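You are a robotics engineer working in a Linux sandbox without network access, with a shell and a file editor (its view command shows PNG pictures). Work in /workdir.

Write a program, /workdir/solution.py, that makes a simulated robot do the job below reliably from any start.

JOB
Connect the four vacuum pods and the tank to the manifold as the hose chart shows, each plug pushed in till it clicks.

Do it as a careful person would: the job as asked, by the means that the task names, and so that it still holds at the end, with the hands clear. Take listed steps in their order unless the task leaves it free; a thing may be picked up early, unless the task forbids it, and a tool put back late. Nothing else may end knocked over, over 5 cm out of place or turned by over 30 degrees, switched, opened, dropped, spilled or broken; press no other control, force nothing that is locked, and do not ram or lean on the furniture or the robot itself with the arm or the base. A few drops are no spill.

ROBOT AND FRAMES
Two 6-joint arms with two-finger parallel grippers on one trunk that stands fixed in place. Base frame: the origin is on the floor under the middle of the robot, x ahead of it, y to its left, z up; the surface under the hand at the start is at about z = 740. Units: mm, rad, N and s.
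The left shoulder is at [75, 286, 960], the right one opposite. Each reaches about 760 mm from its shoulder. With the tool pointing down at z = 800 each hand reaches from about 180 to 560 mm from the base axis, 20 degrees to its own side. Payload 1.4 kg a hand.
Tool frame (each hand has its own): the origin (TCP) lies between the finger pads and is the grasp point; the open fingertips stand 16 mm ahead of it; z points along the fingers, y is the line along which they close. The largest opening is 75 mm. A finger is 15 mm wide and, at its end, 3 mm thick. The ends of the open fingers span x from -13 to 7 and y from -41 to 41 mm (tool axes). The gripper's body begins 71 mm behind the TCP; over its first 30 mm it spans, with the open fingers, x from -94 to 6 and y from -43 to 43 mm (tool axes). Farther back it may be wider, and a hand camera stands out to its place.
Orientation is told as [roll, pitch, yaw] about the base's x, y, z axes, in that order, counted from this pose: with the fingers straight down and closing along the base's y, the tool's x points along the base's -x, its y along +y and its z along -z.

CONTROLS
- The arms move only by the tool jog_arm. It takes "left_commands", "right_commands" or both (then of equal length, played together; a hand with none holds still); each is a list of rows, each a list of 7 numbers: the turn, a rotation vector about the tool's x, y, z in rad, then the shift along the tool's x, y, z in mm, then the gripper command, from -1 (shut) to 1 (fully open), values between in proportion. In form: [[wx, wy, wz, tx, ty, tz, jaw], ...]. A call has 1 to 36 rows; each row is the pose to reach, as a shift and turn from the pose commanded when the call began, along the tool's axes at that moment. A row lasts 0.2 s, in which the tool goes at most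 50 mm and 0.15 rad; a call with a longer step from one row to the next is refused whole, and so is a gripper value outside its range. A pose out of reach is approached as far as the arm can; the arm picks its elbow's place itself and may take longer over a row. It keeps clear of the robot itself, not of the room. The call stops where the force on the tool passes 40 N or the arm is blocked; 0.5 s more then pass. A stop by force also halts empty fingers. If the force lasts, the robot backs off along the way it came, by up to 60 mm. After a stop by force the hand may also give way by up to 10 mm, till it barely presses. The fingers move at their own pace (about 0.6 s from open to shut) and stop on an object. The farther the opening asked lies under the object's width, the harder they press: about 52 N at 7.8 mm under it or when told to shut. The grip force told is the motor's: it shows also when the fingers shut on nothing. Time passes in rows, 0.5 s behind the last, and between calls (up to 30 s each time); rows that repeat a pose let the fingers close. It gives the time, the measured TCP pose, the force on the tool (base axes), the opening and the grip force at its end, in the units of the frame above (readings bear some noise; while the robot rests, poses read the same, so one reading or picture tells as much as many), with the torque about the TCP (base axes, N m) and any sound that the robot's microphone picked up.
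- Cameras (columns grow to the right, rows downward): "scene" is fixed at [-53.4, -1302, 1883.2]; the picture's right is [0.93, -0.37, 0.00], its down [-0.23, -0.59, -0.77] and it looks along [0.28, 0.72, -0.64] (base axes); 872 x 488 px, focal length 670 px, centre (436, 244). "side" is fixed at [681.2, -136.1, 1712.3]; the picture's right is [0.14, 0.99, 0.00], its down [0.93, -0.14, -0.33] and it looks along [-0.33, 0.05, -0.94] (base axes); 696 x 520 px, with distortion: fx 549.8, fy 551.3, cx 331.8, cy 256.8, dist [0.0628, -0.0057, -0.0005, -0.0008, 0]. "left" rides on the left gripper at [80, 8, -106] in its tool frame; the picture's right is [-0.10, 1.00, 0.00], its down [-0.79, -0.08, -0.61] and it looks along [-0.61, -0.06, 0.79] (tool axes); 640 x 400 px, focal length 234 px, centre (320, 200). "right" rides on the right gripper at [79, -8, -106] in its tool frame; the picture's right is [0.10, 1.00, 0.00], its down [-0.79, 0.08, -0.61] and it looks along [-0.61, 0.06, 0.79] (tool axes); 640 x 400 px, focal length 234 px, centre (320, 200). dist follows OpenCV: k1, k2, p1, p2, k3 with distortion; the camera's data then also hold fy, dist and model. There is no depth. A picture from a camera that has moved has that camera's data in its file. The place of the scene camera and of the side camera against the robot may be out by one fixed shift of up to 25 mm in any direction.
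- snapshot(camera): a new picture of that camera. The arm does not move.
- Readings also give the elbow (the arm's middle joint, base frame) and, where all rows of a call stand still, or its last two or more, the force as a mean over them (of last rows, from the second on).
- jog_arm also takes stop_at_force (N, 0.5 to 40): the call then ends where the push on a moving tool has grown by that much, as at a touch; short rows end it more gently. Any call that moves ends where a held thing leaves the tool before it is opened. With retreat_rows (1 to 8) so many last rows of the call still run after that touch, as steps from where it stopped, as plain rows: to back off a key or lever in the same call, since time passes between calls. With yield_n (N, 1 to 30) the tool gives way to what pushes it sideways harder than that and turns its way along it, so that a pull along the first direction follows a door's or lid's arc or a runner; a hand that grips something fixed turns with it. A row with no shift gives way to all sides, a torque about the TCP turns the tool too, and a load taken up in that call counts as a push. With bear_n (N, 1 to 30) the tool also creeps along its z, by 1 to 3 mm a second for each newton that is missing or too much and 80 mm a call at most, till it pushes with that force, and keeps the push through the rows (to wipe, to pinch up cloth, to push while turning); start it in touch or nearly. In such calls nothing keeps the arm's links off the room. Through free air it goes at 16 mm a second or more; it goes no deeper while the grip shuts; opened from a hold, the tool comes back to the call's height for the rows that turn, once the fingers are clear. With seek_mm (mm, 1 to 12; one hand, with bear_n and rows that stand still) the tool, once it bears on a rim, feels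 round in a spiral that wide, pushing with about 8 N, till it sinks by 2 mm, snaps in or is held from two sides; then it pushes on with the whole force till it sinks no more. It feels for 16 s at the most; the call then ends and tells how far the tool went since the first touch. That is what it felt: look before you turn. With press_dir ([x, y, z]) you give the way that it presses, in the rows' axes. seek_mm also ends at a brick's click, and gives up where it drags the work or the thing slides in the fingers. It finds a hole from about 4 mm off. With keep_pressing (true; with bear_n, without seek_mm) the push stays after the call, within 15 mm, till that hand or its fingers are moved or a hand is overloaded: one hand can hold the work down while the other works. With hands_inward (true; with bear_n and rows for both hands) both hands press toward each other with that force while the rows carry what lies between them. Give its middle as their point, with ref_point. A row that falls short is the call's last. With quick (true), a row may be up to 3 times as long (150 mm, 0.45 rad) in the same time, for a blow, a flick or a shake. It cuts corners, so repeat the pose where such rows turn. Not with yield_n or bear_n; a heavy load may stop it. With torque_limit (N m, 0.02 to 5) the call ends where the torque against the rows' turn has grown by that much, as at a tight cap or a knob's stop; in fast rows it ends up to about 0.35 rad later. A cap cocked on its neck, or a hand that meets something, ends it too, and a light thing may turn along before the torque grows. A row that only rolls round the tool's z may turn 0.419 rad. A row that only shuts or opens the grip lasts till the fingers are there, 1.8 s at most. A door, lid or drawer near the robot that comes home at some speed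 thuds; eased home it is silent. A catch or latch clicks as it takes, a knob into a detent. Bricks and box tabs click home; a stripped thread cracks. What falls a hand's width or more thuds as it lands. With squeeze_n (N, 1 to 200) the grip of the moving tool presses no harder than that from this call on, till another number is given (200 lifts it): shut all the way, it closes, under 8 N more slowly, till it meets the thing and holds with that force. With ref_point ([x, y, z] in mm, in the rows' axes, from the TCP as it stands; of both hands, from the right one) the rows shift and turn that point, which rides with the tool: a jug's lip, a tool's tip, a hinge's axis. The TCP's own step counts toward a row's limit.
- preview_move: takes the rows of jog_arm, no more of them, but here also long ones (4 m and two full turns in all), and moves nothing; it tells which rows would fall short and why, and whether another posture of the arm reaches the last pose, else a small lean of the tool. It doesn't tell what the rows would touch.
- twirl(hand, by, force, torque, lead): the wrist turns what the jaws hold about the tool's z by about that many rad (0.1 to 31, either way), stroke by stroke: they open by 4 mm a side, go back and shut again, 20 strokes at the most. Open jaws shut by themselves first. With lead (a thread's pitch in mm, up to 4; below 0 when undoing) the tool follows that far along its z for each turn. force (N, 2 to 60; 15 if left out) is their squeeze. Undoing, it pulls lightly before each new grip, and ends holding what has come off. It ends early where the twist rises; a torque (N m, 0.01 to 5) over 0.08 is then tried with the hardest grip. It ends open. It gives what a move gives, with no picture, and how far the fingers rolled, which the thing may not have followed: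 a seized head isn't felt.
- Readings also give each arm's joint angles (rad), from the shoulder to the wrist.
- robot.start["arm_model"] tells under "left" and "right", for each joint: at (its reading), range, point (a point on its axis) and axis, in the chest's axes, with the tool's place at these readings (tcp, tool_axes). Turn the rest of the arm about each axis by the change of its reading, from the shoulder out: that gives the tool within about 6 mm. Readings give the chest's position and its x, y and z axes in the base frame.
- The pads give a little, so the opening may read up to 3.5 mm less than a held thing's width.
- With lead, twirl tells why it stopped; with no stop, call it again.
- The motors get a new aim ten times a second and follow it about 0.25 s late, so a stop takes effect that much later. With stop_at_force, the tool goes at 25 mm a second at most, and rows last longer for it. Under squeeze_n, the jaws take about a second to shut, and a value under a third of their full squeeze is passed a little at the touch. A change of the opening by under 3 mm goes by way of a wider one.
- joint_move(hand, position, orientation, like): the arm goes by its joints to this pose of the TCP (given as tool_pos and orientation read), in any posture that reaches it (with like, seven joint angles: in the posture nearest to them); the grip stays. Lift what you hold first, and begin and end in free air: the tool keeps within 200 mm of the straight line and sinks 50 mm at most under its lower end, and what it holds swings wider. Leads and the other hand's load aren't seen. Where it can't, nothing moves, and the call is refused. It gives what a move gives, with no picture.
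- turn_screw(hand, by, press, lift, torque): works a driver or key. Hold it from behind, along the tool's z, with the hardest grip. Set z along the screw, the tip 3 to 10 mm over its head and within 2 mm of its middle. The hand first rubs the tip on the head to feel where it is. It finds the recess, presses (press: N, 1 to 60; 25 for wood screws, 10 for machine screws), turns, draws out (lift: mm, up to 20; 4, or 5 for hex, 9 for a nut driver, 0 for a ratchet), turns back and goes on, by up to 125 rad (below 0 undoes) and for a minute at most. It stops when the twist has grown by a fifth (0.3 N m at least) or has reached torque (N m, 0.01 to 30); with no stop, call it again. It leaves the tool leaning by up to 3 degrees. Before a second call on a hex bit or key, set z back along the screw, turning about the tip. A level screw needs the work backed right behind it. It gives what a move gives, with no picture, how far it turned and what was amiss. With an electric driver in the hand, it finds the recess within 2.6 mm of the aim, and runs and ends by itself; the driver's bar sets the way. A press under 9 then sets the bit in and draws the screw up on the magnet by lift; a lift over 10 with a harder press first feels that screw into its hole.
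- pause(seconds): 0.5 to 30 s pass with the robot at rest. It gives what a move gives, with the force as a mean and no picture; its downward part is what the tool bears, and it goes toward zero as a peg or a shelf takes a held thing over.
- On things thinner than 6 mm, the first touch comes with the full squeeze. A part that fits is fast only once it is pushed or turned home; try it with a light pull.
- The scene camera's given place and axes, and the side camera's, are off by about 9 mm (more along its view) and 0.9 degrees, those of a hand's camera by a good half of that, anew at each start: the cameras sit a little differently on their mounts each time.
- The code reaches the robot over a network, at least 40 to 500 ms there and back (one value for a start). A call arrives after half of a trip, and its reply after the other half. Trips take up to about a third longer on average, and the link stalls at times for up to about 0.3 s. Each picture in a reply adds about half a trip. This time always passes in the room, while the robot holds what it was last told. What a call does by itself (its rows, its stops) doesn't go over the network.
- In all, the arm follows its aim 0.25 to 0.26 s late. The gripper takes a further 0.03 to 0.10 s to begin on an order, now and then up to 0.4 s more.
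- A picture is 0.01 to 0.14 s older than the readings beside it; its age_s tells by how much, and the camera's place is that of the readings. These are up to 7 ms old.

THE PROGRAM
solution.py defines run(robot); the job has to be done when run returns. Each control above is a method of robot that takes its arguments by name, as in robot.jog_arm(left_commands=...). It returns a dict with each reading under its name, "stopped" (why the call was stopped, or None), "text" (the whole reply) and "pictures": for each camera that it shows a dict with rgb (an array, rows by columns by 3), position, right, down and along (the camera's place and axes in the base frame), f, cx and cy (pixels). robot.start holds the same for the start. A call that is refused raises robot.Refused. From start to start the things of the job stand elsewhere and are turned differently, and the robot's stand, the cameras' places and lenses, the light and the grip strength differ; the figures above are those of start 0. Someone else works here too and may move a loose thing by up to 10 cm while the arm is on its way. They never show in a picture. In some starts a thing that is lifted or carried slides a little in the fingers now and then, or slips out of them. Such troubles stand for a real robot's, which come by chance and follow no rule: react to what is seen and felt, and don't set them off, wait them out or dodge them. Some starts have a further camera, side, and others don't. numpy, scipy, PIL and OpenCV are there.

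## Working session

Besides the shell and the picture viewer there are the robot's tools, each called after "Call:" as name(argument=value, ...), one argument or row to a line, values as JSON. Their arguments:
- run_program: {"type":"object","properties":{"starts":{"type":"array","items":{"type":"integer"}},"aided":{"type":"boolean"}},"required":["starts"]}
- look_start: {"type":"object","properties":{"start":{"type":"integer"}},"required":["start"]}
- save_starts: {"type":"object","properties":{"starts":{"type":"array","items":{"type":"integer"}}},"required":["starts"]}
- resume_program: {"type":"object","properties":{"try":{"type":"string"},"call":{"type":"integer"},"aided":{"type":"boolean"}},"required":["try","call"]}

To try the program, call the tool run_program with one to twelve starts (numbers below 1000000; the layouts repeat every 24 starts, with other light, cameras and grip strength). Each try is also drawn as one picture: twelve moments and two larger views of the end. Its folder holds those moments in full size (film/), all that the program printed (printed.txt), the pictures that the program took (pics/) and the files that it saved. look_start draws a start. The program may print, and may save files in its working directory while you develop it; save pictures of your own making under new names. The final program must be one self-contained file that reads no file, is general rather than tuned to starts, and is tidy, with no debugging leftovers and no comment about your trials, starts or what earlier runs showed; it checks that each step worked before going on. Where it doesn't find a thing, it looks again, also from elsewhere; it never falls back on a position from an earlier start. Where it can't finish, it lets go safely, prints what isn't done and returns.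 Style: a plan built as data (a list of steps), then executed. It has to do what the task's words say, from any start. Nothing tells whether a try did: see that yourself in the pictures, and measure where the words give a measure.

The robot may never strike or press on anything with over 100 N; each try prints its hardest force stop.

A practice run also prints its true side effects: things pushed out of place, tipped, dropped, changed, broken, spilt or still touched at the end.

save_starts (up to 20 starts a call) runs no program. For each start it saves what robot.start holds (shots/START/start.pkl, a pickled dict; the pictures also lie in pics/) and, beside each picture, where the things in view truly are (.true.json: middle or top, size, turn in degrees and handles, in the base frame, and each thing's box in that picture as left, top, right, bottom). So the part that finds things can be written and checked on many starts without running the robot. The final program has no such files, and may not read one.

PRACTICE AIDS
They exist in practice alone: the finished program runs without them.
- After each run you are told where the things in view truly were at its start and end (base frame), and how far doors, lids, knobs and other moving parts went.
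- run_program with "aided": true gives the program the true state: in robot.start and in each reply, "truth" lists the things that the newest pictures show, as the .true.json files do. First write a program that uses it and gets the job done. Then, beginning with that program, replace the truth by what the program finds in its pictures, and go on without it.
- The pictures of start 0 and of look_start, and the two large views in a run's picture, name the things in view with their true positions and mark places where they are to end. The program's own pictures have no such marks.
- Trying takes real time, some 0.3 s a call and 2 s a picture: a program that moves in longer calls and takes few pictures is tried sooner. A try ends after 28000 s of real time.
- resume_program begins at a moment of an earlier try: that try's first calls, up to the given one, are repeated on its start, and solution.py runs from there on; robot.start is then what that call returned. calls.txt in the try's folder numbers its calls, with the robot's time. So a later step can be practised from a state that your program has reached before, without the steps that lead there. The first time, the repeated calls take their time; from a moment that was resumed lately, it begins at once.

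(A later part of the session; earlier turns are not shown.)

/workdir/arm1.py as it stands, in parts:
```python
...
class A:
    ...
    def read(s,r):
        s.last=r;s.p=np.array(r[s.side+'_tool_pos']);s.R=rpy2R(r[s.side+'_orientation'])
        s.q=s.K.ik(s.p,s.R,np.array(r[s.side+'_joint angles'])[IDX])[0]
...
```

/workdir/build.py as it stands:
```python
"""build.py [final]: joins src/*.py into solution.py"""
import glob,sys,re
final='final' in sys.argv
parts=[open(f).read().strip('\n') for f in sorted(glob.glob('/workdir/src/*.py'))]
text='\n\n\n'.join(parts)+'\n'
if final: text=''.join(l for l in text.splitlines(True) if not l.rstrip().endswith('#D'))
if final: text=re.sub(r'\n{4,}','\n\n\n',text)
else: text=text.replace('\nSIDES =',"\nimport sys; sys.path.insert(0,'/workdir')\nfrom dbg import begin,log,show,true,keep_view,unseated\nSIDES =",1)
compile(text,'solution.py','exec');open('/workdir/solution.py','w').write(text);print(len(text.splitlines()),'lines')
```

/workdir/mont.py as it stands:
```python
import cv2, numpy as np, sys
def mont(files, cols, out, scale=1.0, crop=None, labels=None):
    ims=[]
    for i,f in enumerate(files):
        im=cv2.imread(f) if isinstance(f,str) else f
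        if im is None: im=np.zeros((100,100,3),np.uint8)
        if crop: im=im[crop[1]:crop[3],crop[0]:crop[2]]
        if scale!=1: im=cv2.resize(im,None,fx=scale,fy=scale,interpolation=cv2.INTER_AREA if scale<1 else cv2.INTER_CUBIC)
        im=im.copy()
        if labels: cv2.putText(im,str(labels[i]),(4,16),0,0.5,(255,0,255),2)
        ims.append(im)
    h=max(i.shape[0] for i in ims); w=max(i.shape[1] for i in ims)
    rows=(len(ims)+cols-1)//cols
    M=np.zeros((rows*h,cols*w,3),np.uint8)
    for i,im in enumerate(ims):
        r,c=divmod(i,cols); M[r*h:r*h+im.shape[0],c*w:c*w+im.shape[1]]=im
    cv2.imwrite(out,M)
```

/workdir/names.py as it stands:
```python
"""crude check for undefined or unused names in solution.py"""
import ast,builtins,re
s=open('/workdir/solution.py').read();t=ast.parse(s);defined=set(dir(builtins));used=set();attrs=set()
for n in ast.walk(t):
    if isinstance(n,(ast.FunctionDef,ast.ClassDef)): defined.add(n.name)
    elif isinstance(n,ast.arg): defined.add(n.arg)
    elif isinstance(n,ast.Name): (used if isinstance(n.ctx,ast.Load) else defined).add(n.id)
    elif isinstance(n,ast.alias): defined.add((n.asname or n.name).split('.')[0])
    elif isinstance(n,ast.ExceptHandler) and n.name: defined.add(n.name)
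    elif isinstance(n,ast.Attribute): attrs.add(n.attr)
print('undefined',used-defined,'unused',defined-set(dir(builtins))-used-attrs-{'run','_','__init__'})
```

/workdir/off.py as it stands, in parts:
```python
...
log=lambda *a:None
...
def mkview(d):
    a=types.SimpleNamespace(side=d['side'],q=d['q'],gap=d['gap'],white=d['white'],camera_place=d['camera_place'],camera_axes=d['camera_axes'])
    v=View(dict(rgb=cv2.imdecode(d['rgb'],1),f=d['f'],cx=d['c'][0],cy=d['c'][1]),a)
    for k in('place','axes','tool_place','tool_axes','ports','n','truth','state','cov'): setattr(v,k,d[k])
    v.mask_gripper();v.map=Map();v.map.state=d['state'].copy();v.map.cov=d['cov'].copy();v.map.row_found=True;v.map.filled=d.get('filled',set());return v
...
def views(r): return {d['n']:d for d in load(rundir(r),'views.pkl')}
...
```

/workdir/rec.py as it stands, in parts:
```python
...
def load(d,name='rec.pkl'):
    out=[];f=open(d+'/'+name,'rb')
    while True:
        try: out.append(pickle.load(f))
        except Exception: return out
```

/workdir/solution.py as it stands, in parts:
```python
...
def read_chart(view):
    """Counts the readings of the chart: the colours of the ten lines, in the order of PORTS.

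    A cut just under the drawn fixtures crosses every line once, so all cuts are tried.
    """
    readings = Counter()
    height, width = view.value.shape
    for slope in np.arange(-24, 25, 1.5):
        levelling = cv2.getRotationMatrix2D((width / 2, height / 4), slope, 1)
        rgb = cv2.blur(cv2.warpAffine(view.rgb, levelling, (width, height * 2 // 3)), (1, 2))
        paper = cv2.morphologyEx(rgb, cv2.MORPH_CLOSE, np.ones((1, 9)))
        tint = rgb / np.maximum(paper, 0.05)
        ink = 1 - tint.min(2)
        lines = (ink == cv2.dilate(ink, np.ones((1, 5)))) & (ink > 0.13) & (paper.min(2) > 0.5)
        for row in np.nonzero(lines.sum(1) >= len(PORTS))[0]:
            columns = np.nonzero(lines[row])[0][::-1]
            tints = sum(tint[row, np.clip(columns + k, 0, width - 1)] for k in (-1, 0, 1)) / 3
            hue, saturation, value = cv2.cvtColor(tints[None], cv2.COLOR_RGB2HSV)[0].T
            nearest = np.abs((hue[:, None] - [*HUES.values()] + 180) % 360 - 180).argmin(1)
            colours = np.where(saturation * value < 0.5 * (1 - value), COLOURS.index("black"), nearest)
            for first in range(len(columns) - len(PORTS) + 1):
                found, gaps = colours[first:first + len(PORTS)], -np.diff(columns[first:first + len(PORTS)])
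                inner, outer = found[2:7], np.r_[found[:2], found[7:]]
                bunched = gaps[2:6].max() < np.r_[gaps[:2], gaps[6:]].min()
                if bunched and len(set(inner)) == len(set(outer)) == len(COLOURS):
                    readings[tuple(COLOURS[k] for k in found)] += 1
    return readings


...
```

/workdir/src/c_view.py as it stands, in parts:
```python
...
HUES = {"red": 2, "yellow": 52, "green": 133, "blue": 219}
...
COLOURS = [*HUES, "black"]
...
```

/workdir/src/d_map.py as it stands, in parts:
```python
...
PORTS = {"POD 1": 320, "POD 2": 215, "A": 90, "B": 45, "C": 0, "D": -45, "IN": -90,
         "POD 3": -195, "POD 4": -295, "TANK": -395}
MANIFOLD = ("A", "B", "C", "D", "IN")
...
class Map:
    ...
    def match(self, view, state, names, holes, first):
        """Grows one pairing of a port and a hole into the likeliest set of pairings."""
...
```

View /workdir/v/a.png

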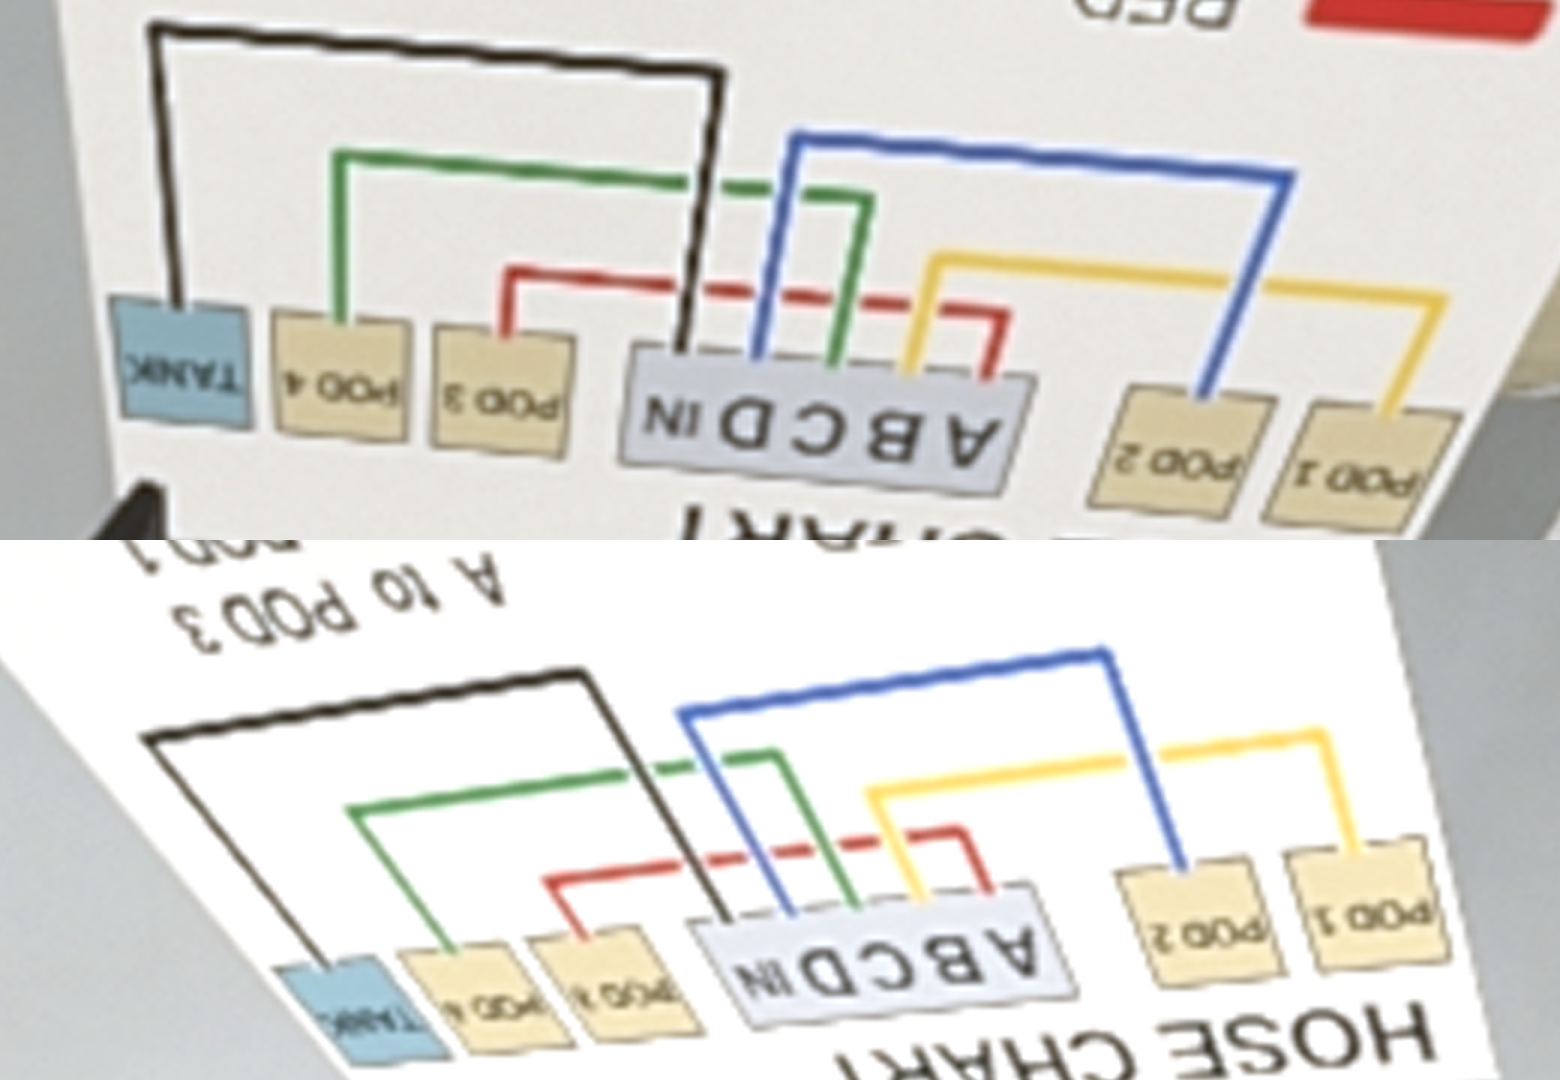

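```bash
cd /workdir; cat > t74.py <<'E'
from off import *
V=views('040_start523')
for n,slopes in((20,(3,4.5,6)),(21,(-6,))):
  view=mkview(V[n])
  height, width = view.value.shape
  for slope in slopes:
        levelling = cv2.getRotationMatrix2D((width / 2, height / 4), slope, 1)
        rgb = cv2.blur(cv2.warpAffine(view.rgb, levelling, (width, height * 2 // 3)), (1, 2))
        paper = cv2.morphologyEx(rgb, cv2.MORPH_CLOSE, np.ones((1, 9)))
        tint = rgb / np.maximum(paper, 0.05)
        ink = 1 - tint.min(2)
        lines = (ink == cv2.dilate(ink, np.ones((1, 5)))) & (ink > 0.13) & (paper.min(2) > 0.5)
        for row in range(120,146):
            columns = np.nonzero(lines[row])[0][::-1]
            tints = sum(tint[row, np.clip(columns + k, 0, width - 1)] for k in (-1, 0, 1)) / 3
            hue, saturation, value = cv2.cvtColor(tints[None], cv2.COLOR_RGB2HSV)[0].T
            nearest = np.abs((hue[:, None] - [*HUES.values()] + 180) % 360 - 180).argmin(1)
            colours = np.where(saturation * value < 0.5 * (1 - value), COLOURS.index("black"), nearest)
            print(n,slope,row,' '.join(f"{'rygbk'[k]}{c}({s*v/(1-v+1e-3):.1f})" for k,c,s,v in zip(colours,columns,saturation,value) if (250<c<490 if n==20 else 80<c<310)))
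E
python t74.py | grep -E "^20 4.5|^21"
```

```text
20 4.5 120 b450(1.2) k385(0.5) b371(1.1) k358(0.1) k298(0.5) k269(0.1)
20 4.5 121 b450(2.0) k384(0.5) b371(1.0) k358(0.1) k298(0.5) k269(0.1)
20 4.5 122 b449(2.3) k384(0.5) b371(0.8) k358(0.1) k298(0.5) k269(0.1)
20 4.5 123 y481(9.4) b449(1.8) y398(9.4) k384(0.5) b371(0.8) k357(0.1) k298(0.5) k269(0.1)
20 4.5 124 y481(9.8) b449(2.0) y397(6.7) k384(0.5) b371(0.9) k357(0.1) k298(0.5) k270(0.1)
20 4.5 125 y481(11.4) b448(1.3) y397(7.9) k384(0.5) b370(0.9) k357(0.1) k298(0.5) k270(0.1)
20 4.5 126 y480(10.9) b448(1.1) y397(8.8) k384(0.5) b370(0.8) k357(0.1) k298(0.5) k270(0.1)
20 4.5 127 y480(10.1) b448(1.1) y397(8.2) k383(0.5) b370(0.9) k357(0.1) k298(0.5) k270(0.1)
20 4.5 128 y480(9.2) b448(1.0) y397(8.0) g383(0.6) b370(1.1) k357(0.1) k298(0.5) k270(0.1)
20 4.5 129 y479(8.7) b447(1.0) y396(7.3) r390(7.2) g383(1.2) r376(8.6) b370(2.1) r364(4.8) k357(0.1) r353(1.5) r341(2.4) r329(2.3) k298(0.5) k270(0.1)
20 4.5 130 y479(7.6) b447(1.1) r401(1.5) y396(37.3) r388(6.4) g383(2.2) r376(4.3) b370(3.9) r364(2.6) k357(0.2) r352(3.6) r340(5.3) r328(5.6) k298(0.5) k270(0.1)
20 4.5 131 y478(8.4) b447(1.0) r409(2.3) r401(0.9) y396(16.2) r388(4.4) g383(1.9) r375(8.2) b370(2.5) r363(7.9) k357(0.2) r352(3.6) r340(3.5) r327(2.2) k298(0.5) k271(0.1)
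20 4.5 132 y478(8.5) b446(0.9) r409(1.6) y396(10.3) g383(1.0) b370(1.5) r363(22.5) k357(0.1) r327(1.6) k299(0.5) k271(0.1)
20 4.5 133 y478(8.8) b446(0.9) r409(1.4) y396(7.2) g383(0.6) b370(0.9) k357(0.1) r327(1.5) k299(0.5) k271(0.1)
20 4.5 134 y477(9.0) b446(0.9) r409(1.3) y396(9.1) g383(0.5) b370(0.9) k357(0.1) r327(1.4) k299(0.5) k271(0.1)
20 4.5 135 y477(8.5) b445(0.9) r409(1.4) y395(10.3) g382(0.5) b370(1.0) k357(0.1) r327(1.4) k299(0.5) k271(0.1)
20 4.5 136 y476(8.8) b445(1.0) r408(1.4) y395(8.3) k382(0.5) b369(1.0) k357(0.1) r327(1.4) k299(0.5) k271(0.1)
20 4.5 137 y476(9.0) b445(1.0) r408(1.4) y395(7.4) g382(0.5) b369(0.8) k356(0.1) r327(1.4) k299(0.4) k272(0.1)
20 4.5 138 y476(9.5) b445(0.9) r408(1.5) y395(8.4) g382(0.5) b369(0.8) k356(0.1) r327(1.3) k299(0.4) k272(0.1)
20 4.5 139 y475(10.4) b444(1.0) r408(1.7) y395(14.8) g382(0.6) b369(0.8) k356(0.1) r327(1.6) g299(0.5) k272(0.1)
20 4.5 140 y475(33.0) b444(1.1) r407(1.8) b399(3.5) y395(33.5) g382(0.7) r373(1.0) b369(0.9) k361(0.3) k356(0.2) k349(0.3) k338(0.3) r327(2.3) g299(0.6) y283(0.5) k272(0.1) r261(1.2)
20 4.5 141 y475(93.4) k455(0.4) y451(1.3) b444(1.0) g415(1.0) r407(2.2) b403(4.0) b399(1.9) y394(83.7) r386(0.7) g382(0.7) b369(1.4) k361(0.2) k356(0.1) k349(0.3) k338(0.1) r327(2.8) k315(0.5) k311(0.2) g299(0.6) k288(0.2) r283(0.5) k272(0.1) r261(2.0)
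20 4.5 142 k486(0.3) y474(20.8) k462(0.1) k455(0.1) b444(1.3) k415(0.3) r407(4.9) y394(95.6) k348(0.4) b338(0.5) k315(0.3) k311(0.3) k288(0.2) y283(4.9) r261(5.0)
20 4.5 143 k486(0.3) k462(0.4) k455(0.4) k431(0.4) k415(0.4) k348(0.5) b338(0.8) b315(0.5) k311(0.5) k288(0.4) y262(3.0)
20 4.5 144 b486(0.5) k461(0.3) b455(0.5) b431(0.8) k415(0.3) k348(0.5) b338(1.0) b311(0.5) b288(0.7) r284(7.9) r262(2.5)
20 4.5 145 k485(0.2) k461(0.2) b454(0.8) b430(0.7) k415(0.5) k348(0.4) b338(0.8) b316(0.9) b311(0.7) r284(13.8) r262(5.1)
21 -6 120 b246(1.1) k188(0.5) b176(0.9) k165(0.1) g116(0.5) k93(0.1)
21 -6 121 b246(1.2) k188(0.4) b177(0.8) k165(0.1) g116(0.5) k93(0.1)
21 -6 122 y276(5.0) b247(2.2) k189(0.4) b177(0.8) k166(0.1) k117(0.4) k94(0.1)
21 -6 123 y276(19.4) y270(15.2) y261(18.3) b247(2.5) k189(0.5) b178(0.8) k166(0.1) k117(0.4) k95(0.1)
21 -6 124 y277(8.6) y270(9.3) b247(2.5) k189(0.4) b178(0.8) k167(0.1) k118(0.4) k95(0.1)
21 -6 125 y277(7.5) b247(1.8) y203(14.4) k190(0.4) b178(0.8) k167(0.1) k118(0.4) k96(0.1)
21 -6 126 y278(7.7) b248(1.5) y202(5.7) k190(0.4) b179(0.9) k168(0.1) k119(0.4) k97(0.1)
21 -6 127 y278(5.9) b248(1.0) y202(7.9) k191(0.4) b179(0.9) k168(0.1) k120(0.4) k97(0.1)
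21 -6 128 y278(6.3) b248(1.0) y203(9.1) k191(0.4) b180(0.9) k168(0.1) k120(0.4) k98(0.1)
21 -6 129 y278(7.5) b248(1.1) y203(7.4) k191(0.4) b180(0.8) k169(0.1) k121(0.3) k99(0.1)
21 -6 130 y278(8.8) b249(1.0) y203(6.1) k192(0.5) b180(0.8) k169(0.1) k121(0.4) k99(0.1)
21 -6 131 y279(7.5) b249(1.1) y204(6.9) k192(0.4) b181(1.0) k170(0.0) k122(0.4) k100(0.1)
21 -6 132 y279(8.7) b249(1.1) r214(2.5) y204(8.6) r198(5.4) g193(1.0) r189(8.3) b181(2.2) k170(0.0) k122(0.4) k100(0.1)
21 -6 133 y279(7.5) b249(1.0) r215(2.5) y204(20.8) r198(2.3) g193(2.9) r189(3.0) b182(3.7) r175(4.6) k171(0.2) r165(3.5) k123(0.4) k101(0.1)
21 -6 134 y279(7.5) b250(1.0) r216(1.3) y205(9.4) r199(9.1) g193(0.9) r189(4.7) b182(2.3) r175(4.3) k171(0.3) r165(2.5) r156(1.9) r147(2.9) k124(0.4) k102(0.1)
21 -6 135 y279(6.0) b250(0.9) r217(1.1) y205(5.3) g194(0.7) b183(1.5) k172(0.1) r147(1.6) k124(0.4) k102(0.1)
21 -6 136 y279(6.7) b250(0.9) r217(1.2) y205(6.5) k194(0.5) b183(0.9) k172(0.1) r147(1.4) k125(0.4) k103(0.1)
21 -6 137 y280(7.9) b250(1.1) r217(1.2) y206(8.3) k194(0.4) b183(0.8) k173(0.1) r148(1.3) k125(0.3) k104(0.1)
21 -6 138 y280(6.4) b251(0.9) r218(1.2) y206(7.1) k195(0.4) b184(0.8) k173(0.1) r148(1.1) k126(0.4) k104(0.1)
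21 -6 139 y280(6.4) b251(1.0) r218(1.3) y206(7.2) k195(0.4) b184(0.8) k173(0.1) r149(1.0) k127(0.3) k105(0.1)
21 -6 140 y280(8.6) b251(1.0) r218(1.2) y207(7.1) k196(0.4) b185(0.8) k174(0.1) r149(1.0) k127(0.4) k106(0.1)
21 -6 141 k290(0.2) y280(19.3) b251(1.2) r219(1.6) y207(8.4) k196(0.4) b185(0.7) k174(0.1) r150(1.1) k128(0.3) k106(0.1)
21 -6 142 k290(0.3) y280(45.8) y260(0.5) b252(1.1) y242(1.1) k224(0.5) r219(1.2) b215(4.6) y207(189.7) g196(0.6) b186(0.8) k175(0.1) r150(1.8) g128(0.5) k107(0.1)
21 -6 143 k292(0.3) y280(28.0) k269(0.3) y260(0.5) b252(0.8) k241(0.1) k224(0.4) r219(1.7) b215(1.0) y208(22.8) g197(0.8) b186(1.8) k181(0.4) k175(0.1) k170(0.2) k155(0.5) r151(1.6) g146(1.2) b143(2.1) g129(0.9) k107(0.1)
21 -6 144 k292(0.3) b269(0.6) k263(0.3) k241(0.3) k227(0.2) r219(1.6) y208(42.2) g197(1.1) b186(1.6) k175(0.1) k170(0.4) r151(2.9) b143(0.6) g129(1.6) k108(0.2) y100(0.6)
21 -6 145 k292(0.4) b269(0.9) b263(0.6) b241(0.6) k227(0.3) y170(0.5) b143(3.0) y101(0.8)
```

```bash
cd /workdir; cat > t75.py <<'E'
"""collects the chart views of all stored runs"""
import glob,re,pickle,os
from rec import load
out={}
for f in sorted(glob.glob('runs/*/views.pkl')):
    d=os.path.dirname(f)
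    try:
        ns=[int(l.split()[0]) for l in open(d+'/log.txt') if re.match(r'\d+ \d+ chart',l)]
        if not ns: continue
        V={v['n']:v for v in load(d,'views.pkl')}
        out[d[5:]]=[V[m] for n in ns for m in (n-1,n) if m in V]
    except Exception as e: print(d,e)
pickle.dump(out,open('charts.pkl','wb'));print(len(out),sum(map(len,out.values())))
E
python t75.py; cp src/f_chart.py old/f_chart_040.py
cat > src/f_chart.py <<'E'
# ---------------------------------------------------------------- the hose chart


def line_colours(columns, tints):
    """The colours of ten lines, if they are spaced like the ports and each colour leads from the manifold away."""
    places, inner = [*PORTS.values()], np.isin([*PORTS], MANIFOLD)
    gaps = np.diff(columns) / np.diff(places)
    if gaps.max() > 2 * gaps.min() or np.abs(np.polyval(np.polyfit(places, columns, 2), places) - columns).max() > 2:
        return None
    hue, saturation, value = cv2.cvtColor(tints[None], cv2.COLOR_RGB2HSV)[0].T
    found = np.abs((hue[:, None] - [*HUES.values()] + 180) % 360 - 180).argmin(1)
    vividness = saturation * value / np.maximum(1 - value, 0.01)
    for group in (inner, ~inner):
        found[np.where(group, vividness, np.inf).argmin()] = COLOURS.index("black")
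        if len(set(found[group])) < len(COLOURS):
            return None
    return tuple(COLOURS[k] for k in found)


def read_chart(view):
    """Counts the readings of the chart: the colours of the ten lines, in the order of PORTS.

    A cut just under the drawn fixtures crosses every line once, so all cuts are tried.
    """
    readings = []
    height, width = view.value.shape
    for slope in np.arange(-24, 25, 1.5):
        levelling = cv2.getRotationMatrix2D((width / 2, height / 4), slope, 1)
        rgb = cv2.blur(cv2.warpAffine(view.rgb, levelling, (width, height * 2 // 3)), (1, 2))
        paper = cv2.morphologyEx(rgb, cv2.MORPH_CLOSE, np.ones((1, 9)))
        tint = rgb / np.maximum(paper, 0.05)
        ink = 1 - tint.min(2)
        lines = (ink == cv2.dilate(ink, np.ones((1, 5)))) & (ink > 0.13) & (paper.min(2) > 0.5)
        for row in np.nonzero(lines.sum(1) >= len(PORTS))[0]:
            columns = np.nonzero(lines[row])[0][::-1]
            tints = sum(tint[row, np.clip(columns + k, 0, width - 1)] for k in (-1, 0, 1)) / 3
            readings += [line_colours(columns[first:first + len(PORTS)], tints[first:first + len(PORTS)])
                         for first in range(len(columns) - len(PORTS) + 1)]
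    return Counter(filter(None, readings))
E
cat > t76.py <<'E'
from off import *
import pickle
new=read_chart
exec(open('old/f_chart_040.py').read());old=read_chart
TRUE=('yellow','blue','red','yellow','green','blue','black','red','green','black')
C=pickle.load(open('charts.pkl','rb'));T=0;N=0
for r,ds in C.items():
    s=''
    for d in ds:
        v=mkview(d);a=old(v);t=time.time();b=new(v);T+=time.time()-t;N+=1
        s+=f" {a[TRUE]}/{sum(a.values())-a[TRUE]}>{b[TRUE]}/{sum(b.values())-b[TRUE]}"
    print(r[:3]+r[9:],s,end=' |')
print(T/N)
E
python t76.py
```

```text
78 168
0150  17/0>22/0 1/0>20/0 |0153  25/1>24/0 20/2>27/0 |0156  22/2>27/0 0/0>23/0 |0180  8/1>20/0 0/0>20/0 |0181  15/1>30/0 0/0>22/0 |0182  18/1>22/0 3/1>19/0 |0183  25/2>24/0 27/1>29/0 |0184  15/0>24/0 0/0>18/0 |0185  15/0>17/0 2/0>26/0 |0190  23/1>24/0 1/0>20/0 |0192  21/1>24/0 1/0>20/0 |0193  27/0>27/0 27/2>27/0 |0194  4/0>23/0 0/0>19/0 27/0>29/0 0/0>23/0 |0195  16/0>18/0 1/0>27/0 |0196  19/1>27/0 0/0>21/0 |0200  16/1>23/0 0/0>20/0 |0202  16/1>20/0 2/0>21/0 |0203  28/2>27/0 29/1>29/0 |0204  11/0>24/0 0/0>17/0 |0205  18/1>18/0 3/0>27/0 |0207  13/0>18/0 4/0>15/0 |0210  4/1>20/0 0/0>19/0 27/3>27/0 2/0>23/0 |0212  22/1>22/0 2/0>21/0 |0213  27/0>27/0 25/1>28/0 |0215  16/0>19/0 0/1>25/0 |0218  6/0>14/0 1/0>17/0 |0220  13/1>23/1 0/0>21/0 |0221  24/2>27/0 1/0>28/0 |0222  23/0>23/0 2/0>19/0 |0223  26/1>26/0 26/3>26/0 |0224  21/3>23/0 0/0>18/0 |0225  13/1>19/0 1/0>28/0 |0230  8/0>21/0 0/0>18/0 |02317  18/0>17/0 9/0>24/0 |02320  20/1>18/1 22/0>20/0 |02410  27/1>25/0 8/0>23/0 |0246  30/2>27/0 0/0>21/0 |0247  9/0>16/0 10/0>16/0 |0248  7/0>14/0 2/0>19/0 |02611  6/1>24/0 0/0>20/0 |02615  20/0>20/0 25/2>25/0 |02617  20/0>22/0 6/0>23/0 |0262  21/0>23/0 1/0>20/0 |02825  27/0>27/0 0/0>0/0 |02836  21/1>21/0 0/0>22/0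 |02840  9/1>19/0 7/0>20/0 |02845  28/1>28/0 22/0>22/0 |02846  23/2>21/0 0/0>20/0 |03024  25/0>22/0 23/0>23/0 |03028  19/0>23/0 0/0>21/0 |0305  10/0>18/0 1/2>25/0 |0308  0/0>12/0 6/0>19/0 |03238  20/1>19/0 23/0>27/0 |03327  24/1>24/0 12/1>18/0 |035109  31/0>25/0 3/1>20/0 |035111  31/1>25/0 12/0>15/0 |035112  24/1>24/0 24/0>28/0 |035116  20/0>19/1 0/0>18/0 |035117  21/0>21/0 13/0>21/0 |035118  2/0>24/0 1/0>26/0 18/1>24/0 7/0>35/0 |036132  25/2>24/0 27/1>26/0 |036139  15/0>17/0 11/0>25/0 |037157  19/1>18/0 14/0>14/0 |037161  8/0>21/0 0/0>24/0 |037185  19/1>19/0 6/0>25/0 |037209  7/0>20/0 0/0>1/0 |037221  31/2>28/0 19/1>27/0 |037233  10/1>19/0 2/0>22/0 |037257  15/1>19/0 0/1>21/0 |039389  19/0>19/0 21/1>21/0 |039413  15/0>18/0 17/1>20/0 |039437  16/0>17/0 23/1>25/0 |039461  21/3>21/1 17/0>20/0 |040508  9/1>22/0 0/0>25/0 |040516  15/0>20/0 2/0>23/0 |040518  23/2>24/0 16/1>16/0 |040521  12/0>19/0 21/0>22/0 |040523  0/1>19/0 0/0>24/0 2/2>24/0 0/0>28/0 0/0>21/0 0/0>23/0 2/1>25/0 0/0>29/0 |1.0962525478431158
```

```bash
cd /workdir; python build.py final; python names.py; awk 'length>120' solution.py; wc solution.py; n=$(grep -n "def choose" solution.py | cut -d: -f1); sed -n "$((n+17)),\$p" solution.py
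```

```text
1831 lines
undefined set() unused set()
 1831 11742 92969 solution.py
    # ------------------------------------------------------------ taking and carrying

    def hover(self, arm, pose, opening):
        """Brings the hand down to a pose from above, while the other one gets out of the way."""
        self.body.grip(arm, opening)
        route = [shifted(pose, 40 * UP), pose]
        routes = {other: route if other is arm else [mirrored(other, *PARKED)] for other in self.arms}
        return self.body.travel(routes) or self.body.go(arm, pose, holds=2)

    def brush(self, grasp, plug, view, sense):
        """Brushes over a plug from beside it with shut fingers, so that a hose on top of it stays outside them.

        With sense 1 the fingers come from the side that looks clearer, with -1 from the other.
        """
        body, arm = self.body, grasp.arm
        high, low = grasp.pose(plug, 45), grasp.pose(plug, 15.5)
        ahead, left = heading(low[3]), heading(low[3] + np.pi / 2)
        room = np.array([[x * ahead + 16 * UP + y * left for y in range(0, 27, 2)] for x in range(-18, 7, 2)])
        crowds = {side: crowding([view], plug.colour, plug.place + room - (1 - side) * 13 * left) for side in (-1, 1)}
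        aside = 22 * sense * min(crowds, key=crowds.get) * left
        if clearance(self.map, hand_points(arm, shifted(low, aside), grasp.opening)) < 2:
            return True
        if not body.go(arm, high):
            return False
        body.grip(arm, 0)
        if not body.go(arm, shifted(high, aside), shifted(low, aside), holds=2):
            return False
        body.grip(arm, grasp.opening - 10)
        return body.go(arm, low)

    def reach(self, thing, grasps, daring, brushing):
        """Brings the fingers down around a plug or a piece of hose; gives the grasp and the thing as seen, or None."""
        body, arm = self.body, grasps[0].arm
        grasp = find_grasp(self.map, grasps, thing, margin=0)
        if not (grasp and self.hover(arm, grasp.pose(thing, HOVER), grasp.opening)):
            return None
        high, is_plug = body.look(arm), not isinstance(thing, Piece)
        if is_plug:
            thing = max(loose_plugs(self.map, high, thing.colour, thing), default=None, key=lambda plug: plug.fit)
        else:
            thing = find_hose(high, thing)
        grasp = thing and find_grasp(self.map, grasps, thing, margin=0)
        if not grasp:
            return None
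        arm.opening = grasp.opening
        if not body.go(arm, grasp.pose(thing, 60), grasp.pose(thing, 28), holds=2):
            return None
        low = body.look(arm)
        thing = fit_lying(high, low, thing) if is_plug else find_hose(low, thing)
        if not thing or thing.fit < 0.4 or not is_plug and clutter([low], thing) > 0.06 + 0.025 * daring:
            return None
        grasp = find_grasp(self.map, [grasp, *grasps], thing, margin=0) or grasp
        arm.opening = grasp.opening
        if brushing and not self.brush(grasp, thing, low, brushing) or not body.go(arm, grasp.pose(thing, 8)):
            return None
        # The fingers are narrowed, so that their tips come down between the thing and a hose beside it.
        body.grip(arm, grasp.opening - 10)
        if not body.go(arm, grasp.pose(thing)):
            return None
        return grasp, thing

    def take(self, move):
        """Gets the move's thing, and nothing else, between the fingers; gives a Hold, or None."""
        arm, thing = move.grasps[0].arm, move.thing
        for brushing in (0, 1, -1):
            if brushing:
                self.let_go(arm)
            reached = self.reach(thing, move.grasps, self.tries[move.step], brushing)
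            if not reached:
                return None
            grasp, thing = reached
            down = self.body.miss(arm, grasp.pose(thing))[2] < 6  # else the fingertips stand on something
            smooth = down and self.body.grip(arm, 0)
            if isinstance(thing, Piece):
                return Hold(grasp, thing, None, None) if 2 < arm.gap < 6.6 else None
            if holds_plug(arm):
                view = self.body.look(arm)
                held = self.in_hand(arm, thing)
                held = fit_held([view], held) if move.action == "connect" else held
                if self.snags[move.step] > PATIENCE or smooth and not snared(view, held):
                    return Hold(grasp, thing, held, view)
                self.snags[move.step] += 1
            elif arm.gap < 2:
                return None
        return None

    def carry(self, arm, *goal):
        """Lifts what the hand holds, and takes it to the goal clear of the robot and the fixtures."""
        lifted = self.body.pose(arm)
        lifted[2] = max(CARRYING, lifted[2] + 20)
        clear = shifted(lifted, -max(self.map.depth(lifted[:3]) + 85, 0) * self.map.inward)
        clear[0] = max(clear[0], 320)
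        return self.body.go(arm, lifted, clear, *goal, pace=30, holds=2)

    def let_go(self, arm):
        """Opens the hand and lifts it away."""
        if arm.opening < 32:
            self.body.grip(arm, 32)
        pose = self.body.pose(arm)
        back = 20 * self.map.inward * (self.map.depth(pose[:3]) > -80)
        self.body.go(arm, shifted(pose, 30 * UP), shifted(pose, max(CARRYING + 55 - pose[2], 40) * UP - back), holds=0)

    def put_down(self, grasp, spot):
        self.carry(grasp.arm, grasp.pose(spot, 45), grasp.pose(spot, 3))

    def shift(self, move):
        """Takes a plug or a piece of hose across the bench, or as far as the hose lets it."""
        body, arm, hold = self.body, move.grasps[0].arm, self.take(move)
        if not hold:
            return False
        pushing = move.by[:3] @ hold.thing.axes[:, 0] < 0
        lift = 14 if pushing else 70 if hold.held and self.map.filled else 45
        start = body.pose(arm)
        goal = shifted(start + np.r_[move.by, 0, 0], 2 * UP)
        if not body.go(arm, shifted(start, lift * UP), shifted(goal, lift * UP), pace=30):
            goal = body.pose(arm)
            goal[2] = start[2] + 4
        return body.go(arm, goal)

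    def rake(self, move):
        """Sets the open fingers down between the robot and a hose, and draws the hose away."""
        body, arm = self.body, move.grasps[0].arm
        self.failures.append(move.thing)
        above = self.hover(arm, move.grasps[0].pose(move.thing, HOVER + 30), Rake.opening)
        piece = above and find_hose(body.look(arm), move.thing)
        rake = piece and find_grasp(self.map, move.grasps, piece, margin=0)
        if rake:
            if body.go(arm, rake.pose(piece, 60), rake.pose(piece, 28), holds=2):
                body.go(arm, rake.pose(piece))
            body.go(arm, pose_at(body.pose(arm)[:3] + move.by[:3] - 3 * UP))
        return True

    # ------------------------------------------------------------ plugging in

    def in_hand(self, arm, plug):
        """The plug's pose in the tool's frame, now that the fingers have turned and centred it."""
        pose = self.body.pose(arm)
        axes = tool_axes(*pose[3:])
        along = unit((plug.axes[:, 0] @ axes) * [1, 0, 1])
        across = [0, -np.sign(along[0]), 0]
        place = ((plug.place - pose[:3]) @ axes) * [1, 0, 1]
        return plug._replace(place=place, axes=np.c_[along, across, np.cross(along, across)])

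    def secure(self, arm, held, view):
        """Takes the plug anew if it sits too far back or forward in the fingers.

        Gives the plug in the tool's frame and the view of it, or None if it can't be plugged in as it sits.
        """
        body = self.body
        plug = held._replace(place=view.tool_place + view.tool_axes @ held.place, axes=view.tool_axes @ held.axes)
        if rooted(view, plug) < 0.3:  # it is held the wrong way round
            return None
        if abs(overhang(held)) > 4.5:
            pose = body.pose(arm)
            body.grip(arm, 22)
            body.go(arm, shifted(pose, overhang(held) * heading(pose[3])))
            body.grip(arm, 0)
            view = body.look(arm)
            held = fit_held([view], held._replace(place=held.at([-overhang(held), 0, 0])))
        return (held, view) if holds_plug(arm) and abs(overhang(held)) < 7.5 else None

    def facing(self, held, port, gap, aside=0.0, above=0.0):
        """The pose that brings the pin's tip so far before the port, the nose a little raised."""
        tilt = np.arctan2(held.axes[2, 0], -held.axes[0, 0]) + 0.015
        tilt = np.clip(tilt, lean_for(port) + (0.035 if port == "TANK" else -0.1), lean_for(port) + 0.12)
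        tip = self.map.port(port) + euler(0, 0, self.map.yaw) @ [-gap, aside, above]
        return pose_at(tip - tool_axes(self.map.yaw, tilt) @ held.tip, self.map.yaw, tilt)

    def push(self, arm, held, strokes):
        """Presses the plug in from where its pin touches, and lets up again; True if it clicked.

        The joints are soft, so a straight push is had by aiming each beyond its place by what it yields.
        """
        body, row = self.body, euler(0, 0, self.map.yaw)
        _, axes, jacobian = arm.chain.solve(arm.q + self.map.offsets(arm.side))
        aims = []
        for force, sideways, twist, rise in strokes:
            rock = row @ np.radians([twist, -rise, 0])
            motion = np.r_[3 * self.map.inward - np.cross(rock, axes @ held.tip), rock]
            torques = row @ [force, sideways, 0] @ jacobian[:3]
            aims.append(arm.aim + np.linalg.solve(jacobian, motion) + GIVE * torques / 1000)
        before = len(body.heard)
        body.play({arm: aims})
        return body.heard.rfind("snap", before) > body.heard.rfind("pop", before)

    def press(self, arm, held, least):
        """Pushes at least so many times, and more if the plug goes deeper; True if it clicked."""
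        start = self.body.pose(arm)
        for count, strokes in enumerate(2 * PUSHES):
            if count >= least and self.body.miss(arm, start) @ self.map.inward < 4.5:
                break
            clicked = self.push(arm, held, strokes)
            if clicked:
                return True
        return False

    def brought(self, arm, pose, leeway):
        """Whether the plug is still in the fingers; raises Hooked if the hand is held back from the pose."""
        if np.linalg.norm(self.body.miss(arm, pose)) > leeway:
            raise Hooked
        return holds_plug(arm)

    def insert(self, arm, port, held, view, leeway):
        """Carries the held plug to the port, lines it up and pushes it in; True once it has clicked."""
        body, views = self.body, [view]
        beside = 36 * np.sign(body.pose(arm)[1] - self.map.port(port)[1])
        for nudge in NUDGES:
            waiting = self.facing(held, port, 56, beside, 35)
            self.carry(arm, waiting)
            if not self.brought(arm, waiting, leeway):
                return False
            views.append(body.look(arm, self.map.open_ports))
            sighting = self.facing(held, port, 42, views[-1].eye[1] / 2, -7 if port == "TANK" else -2)
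            if body.go(arm, shifted(sighting, -10 * self.map.inward)):
                body.go(arm, sighting, holds=2)
            if not self.brought(arm, sighting, leeway + 4):
                return False
            views.append(body.look(arm, self.map.open_ports))
            held = fit_held(views[-3:], held)
            if held.fit < 0.07:
                return False
            # Along the camera's line of sight, the pin meets the hole even if its distance is misjudged.
            sight = tool_axes(*self.facing(held, port, 0)[3:]) @ (held.tip - views[-1].eye)
            for gap in (22, 13, 6, -3):
                pose = self.facing(held, port, gap, 0, nudge - gap * sight[2] / (sight @ self.map.inward))
                body.go(arm, pose)
                if gap > 0 and np.linalg.norm(body.miss(arm, pose)) > 11:
                    return False
            if self.press(arm, held, 2):
                self.clicks[port] = arm, arm.q, held
                return True
            body.go(arm, shifted(pose, -30 * self.map.inward))
        return False

    def connect(self, move):
        """Takes a plug and puts it into its port; one that won't go in is laid down again."""
        arm, port, hold = move.grasps[0].arm, move.step.port, self.take(move)
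        secured = hold and self.secure(arm, hold.held, hold.view)
        if not secured:
            return False
        plain = hold.grasp._replace(skew=0, roll=0)
        try:
            if self.insert(arm, port, *secured, LEEWAY + 3 * self.hooks[move.step]):
                self.map.filled.add(port)
            elif holds_plug(arm):
                self.put_down(plain, self.bench.resting_place(move, plain))
        except Hooked:
            # The plug goes back the way it came, and counts as hard to take until its hose has been drawn free.
            self.hooks[move.step] += 1
            self.failures += 4 * [hold.thing]
            for height in (70, 3):
                self.body.go(arm, hold.grasp.pose(hold.thing, height))
        return True

    def prove(self, port):
        """Takes hold of a plug in its port again and presses it home, as a moved hose may have drawn it back."""
        body, (arm, q, held) = self.body, self.clicks[port]
        self.tries[port] += 1
        ahead = overhang(held) - 1.5
        pose = shifted(body.pose(arm, q), ahead * self.map.inward)
        above = self.hover(arm, shifted(pose, 60 * UP - 20 * self.map.inward), 40)
        down = above and all(body.go(arm, shifted(pose, height * UP), holds=2) for height in (24, 10, 0))
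        if down and np.linalg.norm(body.miss(arm, pose)) < 5:
            body.grip(arm, 0)
        if holds_plug(arm):
            self.press(arm, held._replace(place=held.at([-ahead, 0, 0])), 1)
            self.proved.add(port)
        self.let_go(arm)
        if port not in self.proved:
            self.check_ports()

    # ------------------------------------------------------------ working through the plan

    def make(self, move):
        """Makes one move, lets go, and remembers a thing that could not be taken."""
        step, arm = move.step, move.grasps[0].arm
        self.tries[step] += 1
        self.proved.clear()
        action = {"connect": self.connect, "shift": self.shift, "rake": self.rake}[move.action]
        taken = action(move)
        if not taken:
            self.failures.append(move.thing)
        self.let_go(arm)

    def check_ports(self):
        """Looks along the row, and counts a port as open again if its plug is gone."""
        *_, bench = self.inspect([])
        self.map.filled -= {port for port in self.map.filled if bench.vacant(self.colours[port], port)}

    def execute(self, plan):
        """Makes the plan's connections, then goes over them once more."""
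        for _ in range(MOST_MOVES):
            pending = [step for step in plan if step.port not in self.map.filled]
            unproved = [port for port in PORTS if port not in self.proved and self.tries[port] < 4]
            self.body.heard = ""
            if pending:
                self.make(self.choose(pending))
            elif unproved:
                self.prove(min(unproved, key=lambda port: (self.tries[port], self.clicks[port][0].side)))
            else:
                return
            if "pop" in self.body.heard:
                self.proved.clear()
                self.check_ports()
        raise Unfinished("too many attempts failed")

    def withdraw(self):
        """Sets down whatever is still held, and takes both hands clear."""
        for arm in self.arms:
            pose = self.body.pose(arm)
            if arm.opening == 0 and self.map.depth(pose[:3]) < -60:
                self.body.go(arm, pose_at([*pose[:2], min(pose[2], TABLE + 25)], *pose[3:]))
            if arm.opening < WIDE_OPEN and pose[2] < CARRYING + 30:
                self.let_go(arm)
        self.spread(*PARKED)


def run(robot):
    job = Job(robot)
    try:
        job.execute(job.make_plan())
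    except (Unfinished, ValueError, IndexError) as reason:
        print(f"Not done: {reason}. Still open: {', '.join(job.map.open_ports) or 'none'}.")
    job.withdraw()
    if job.map.filled - job.proved:
        print(f"Clicked in, but not checked again at the end: {', '.join(sorted(job.map.filled - job.proved))}.")
```

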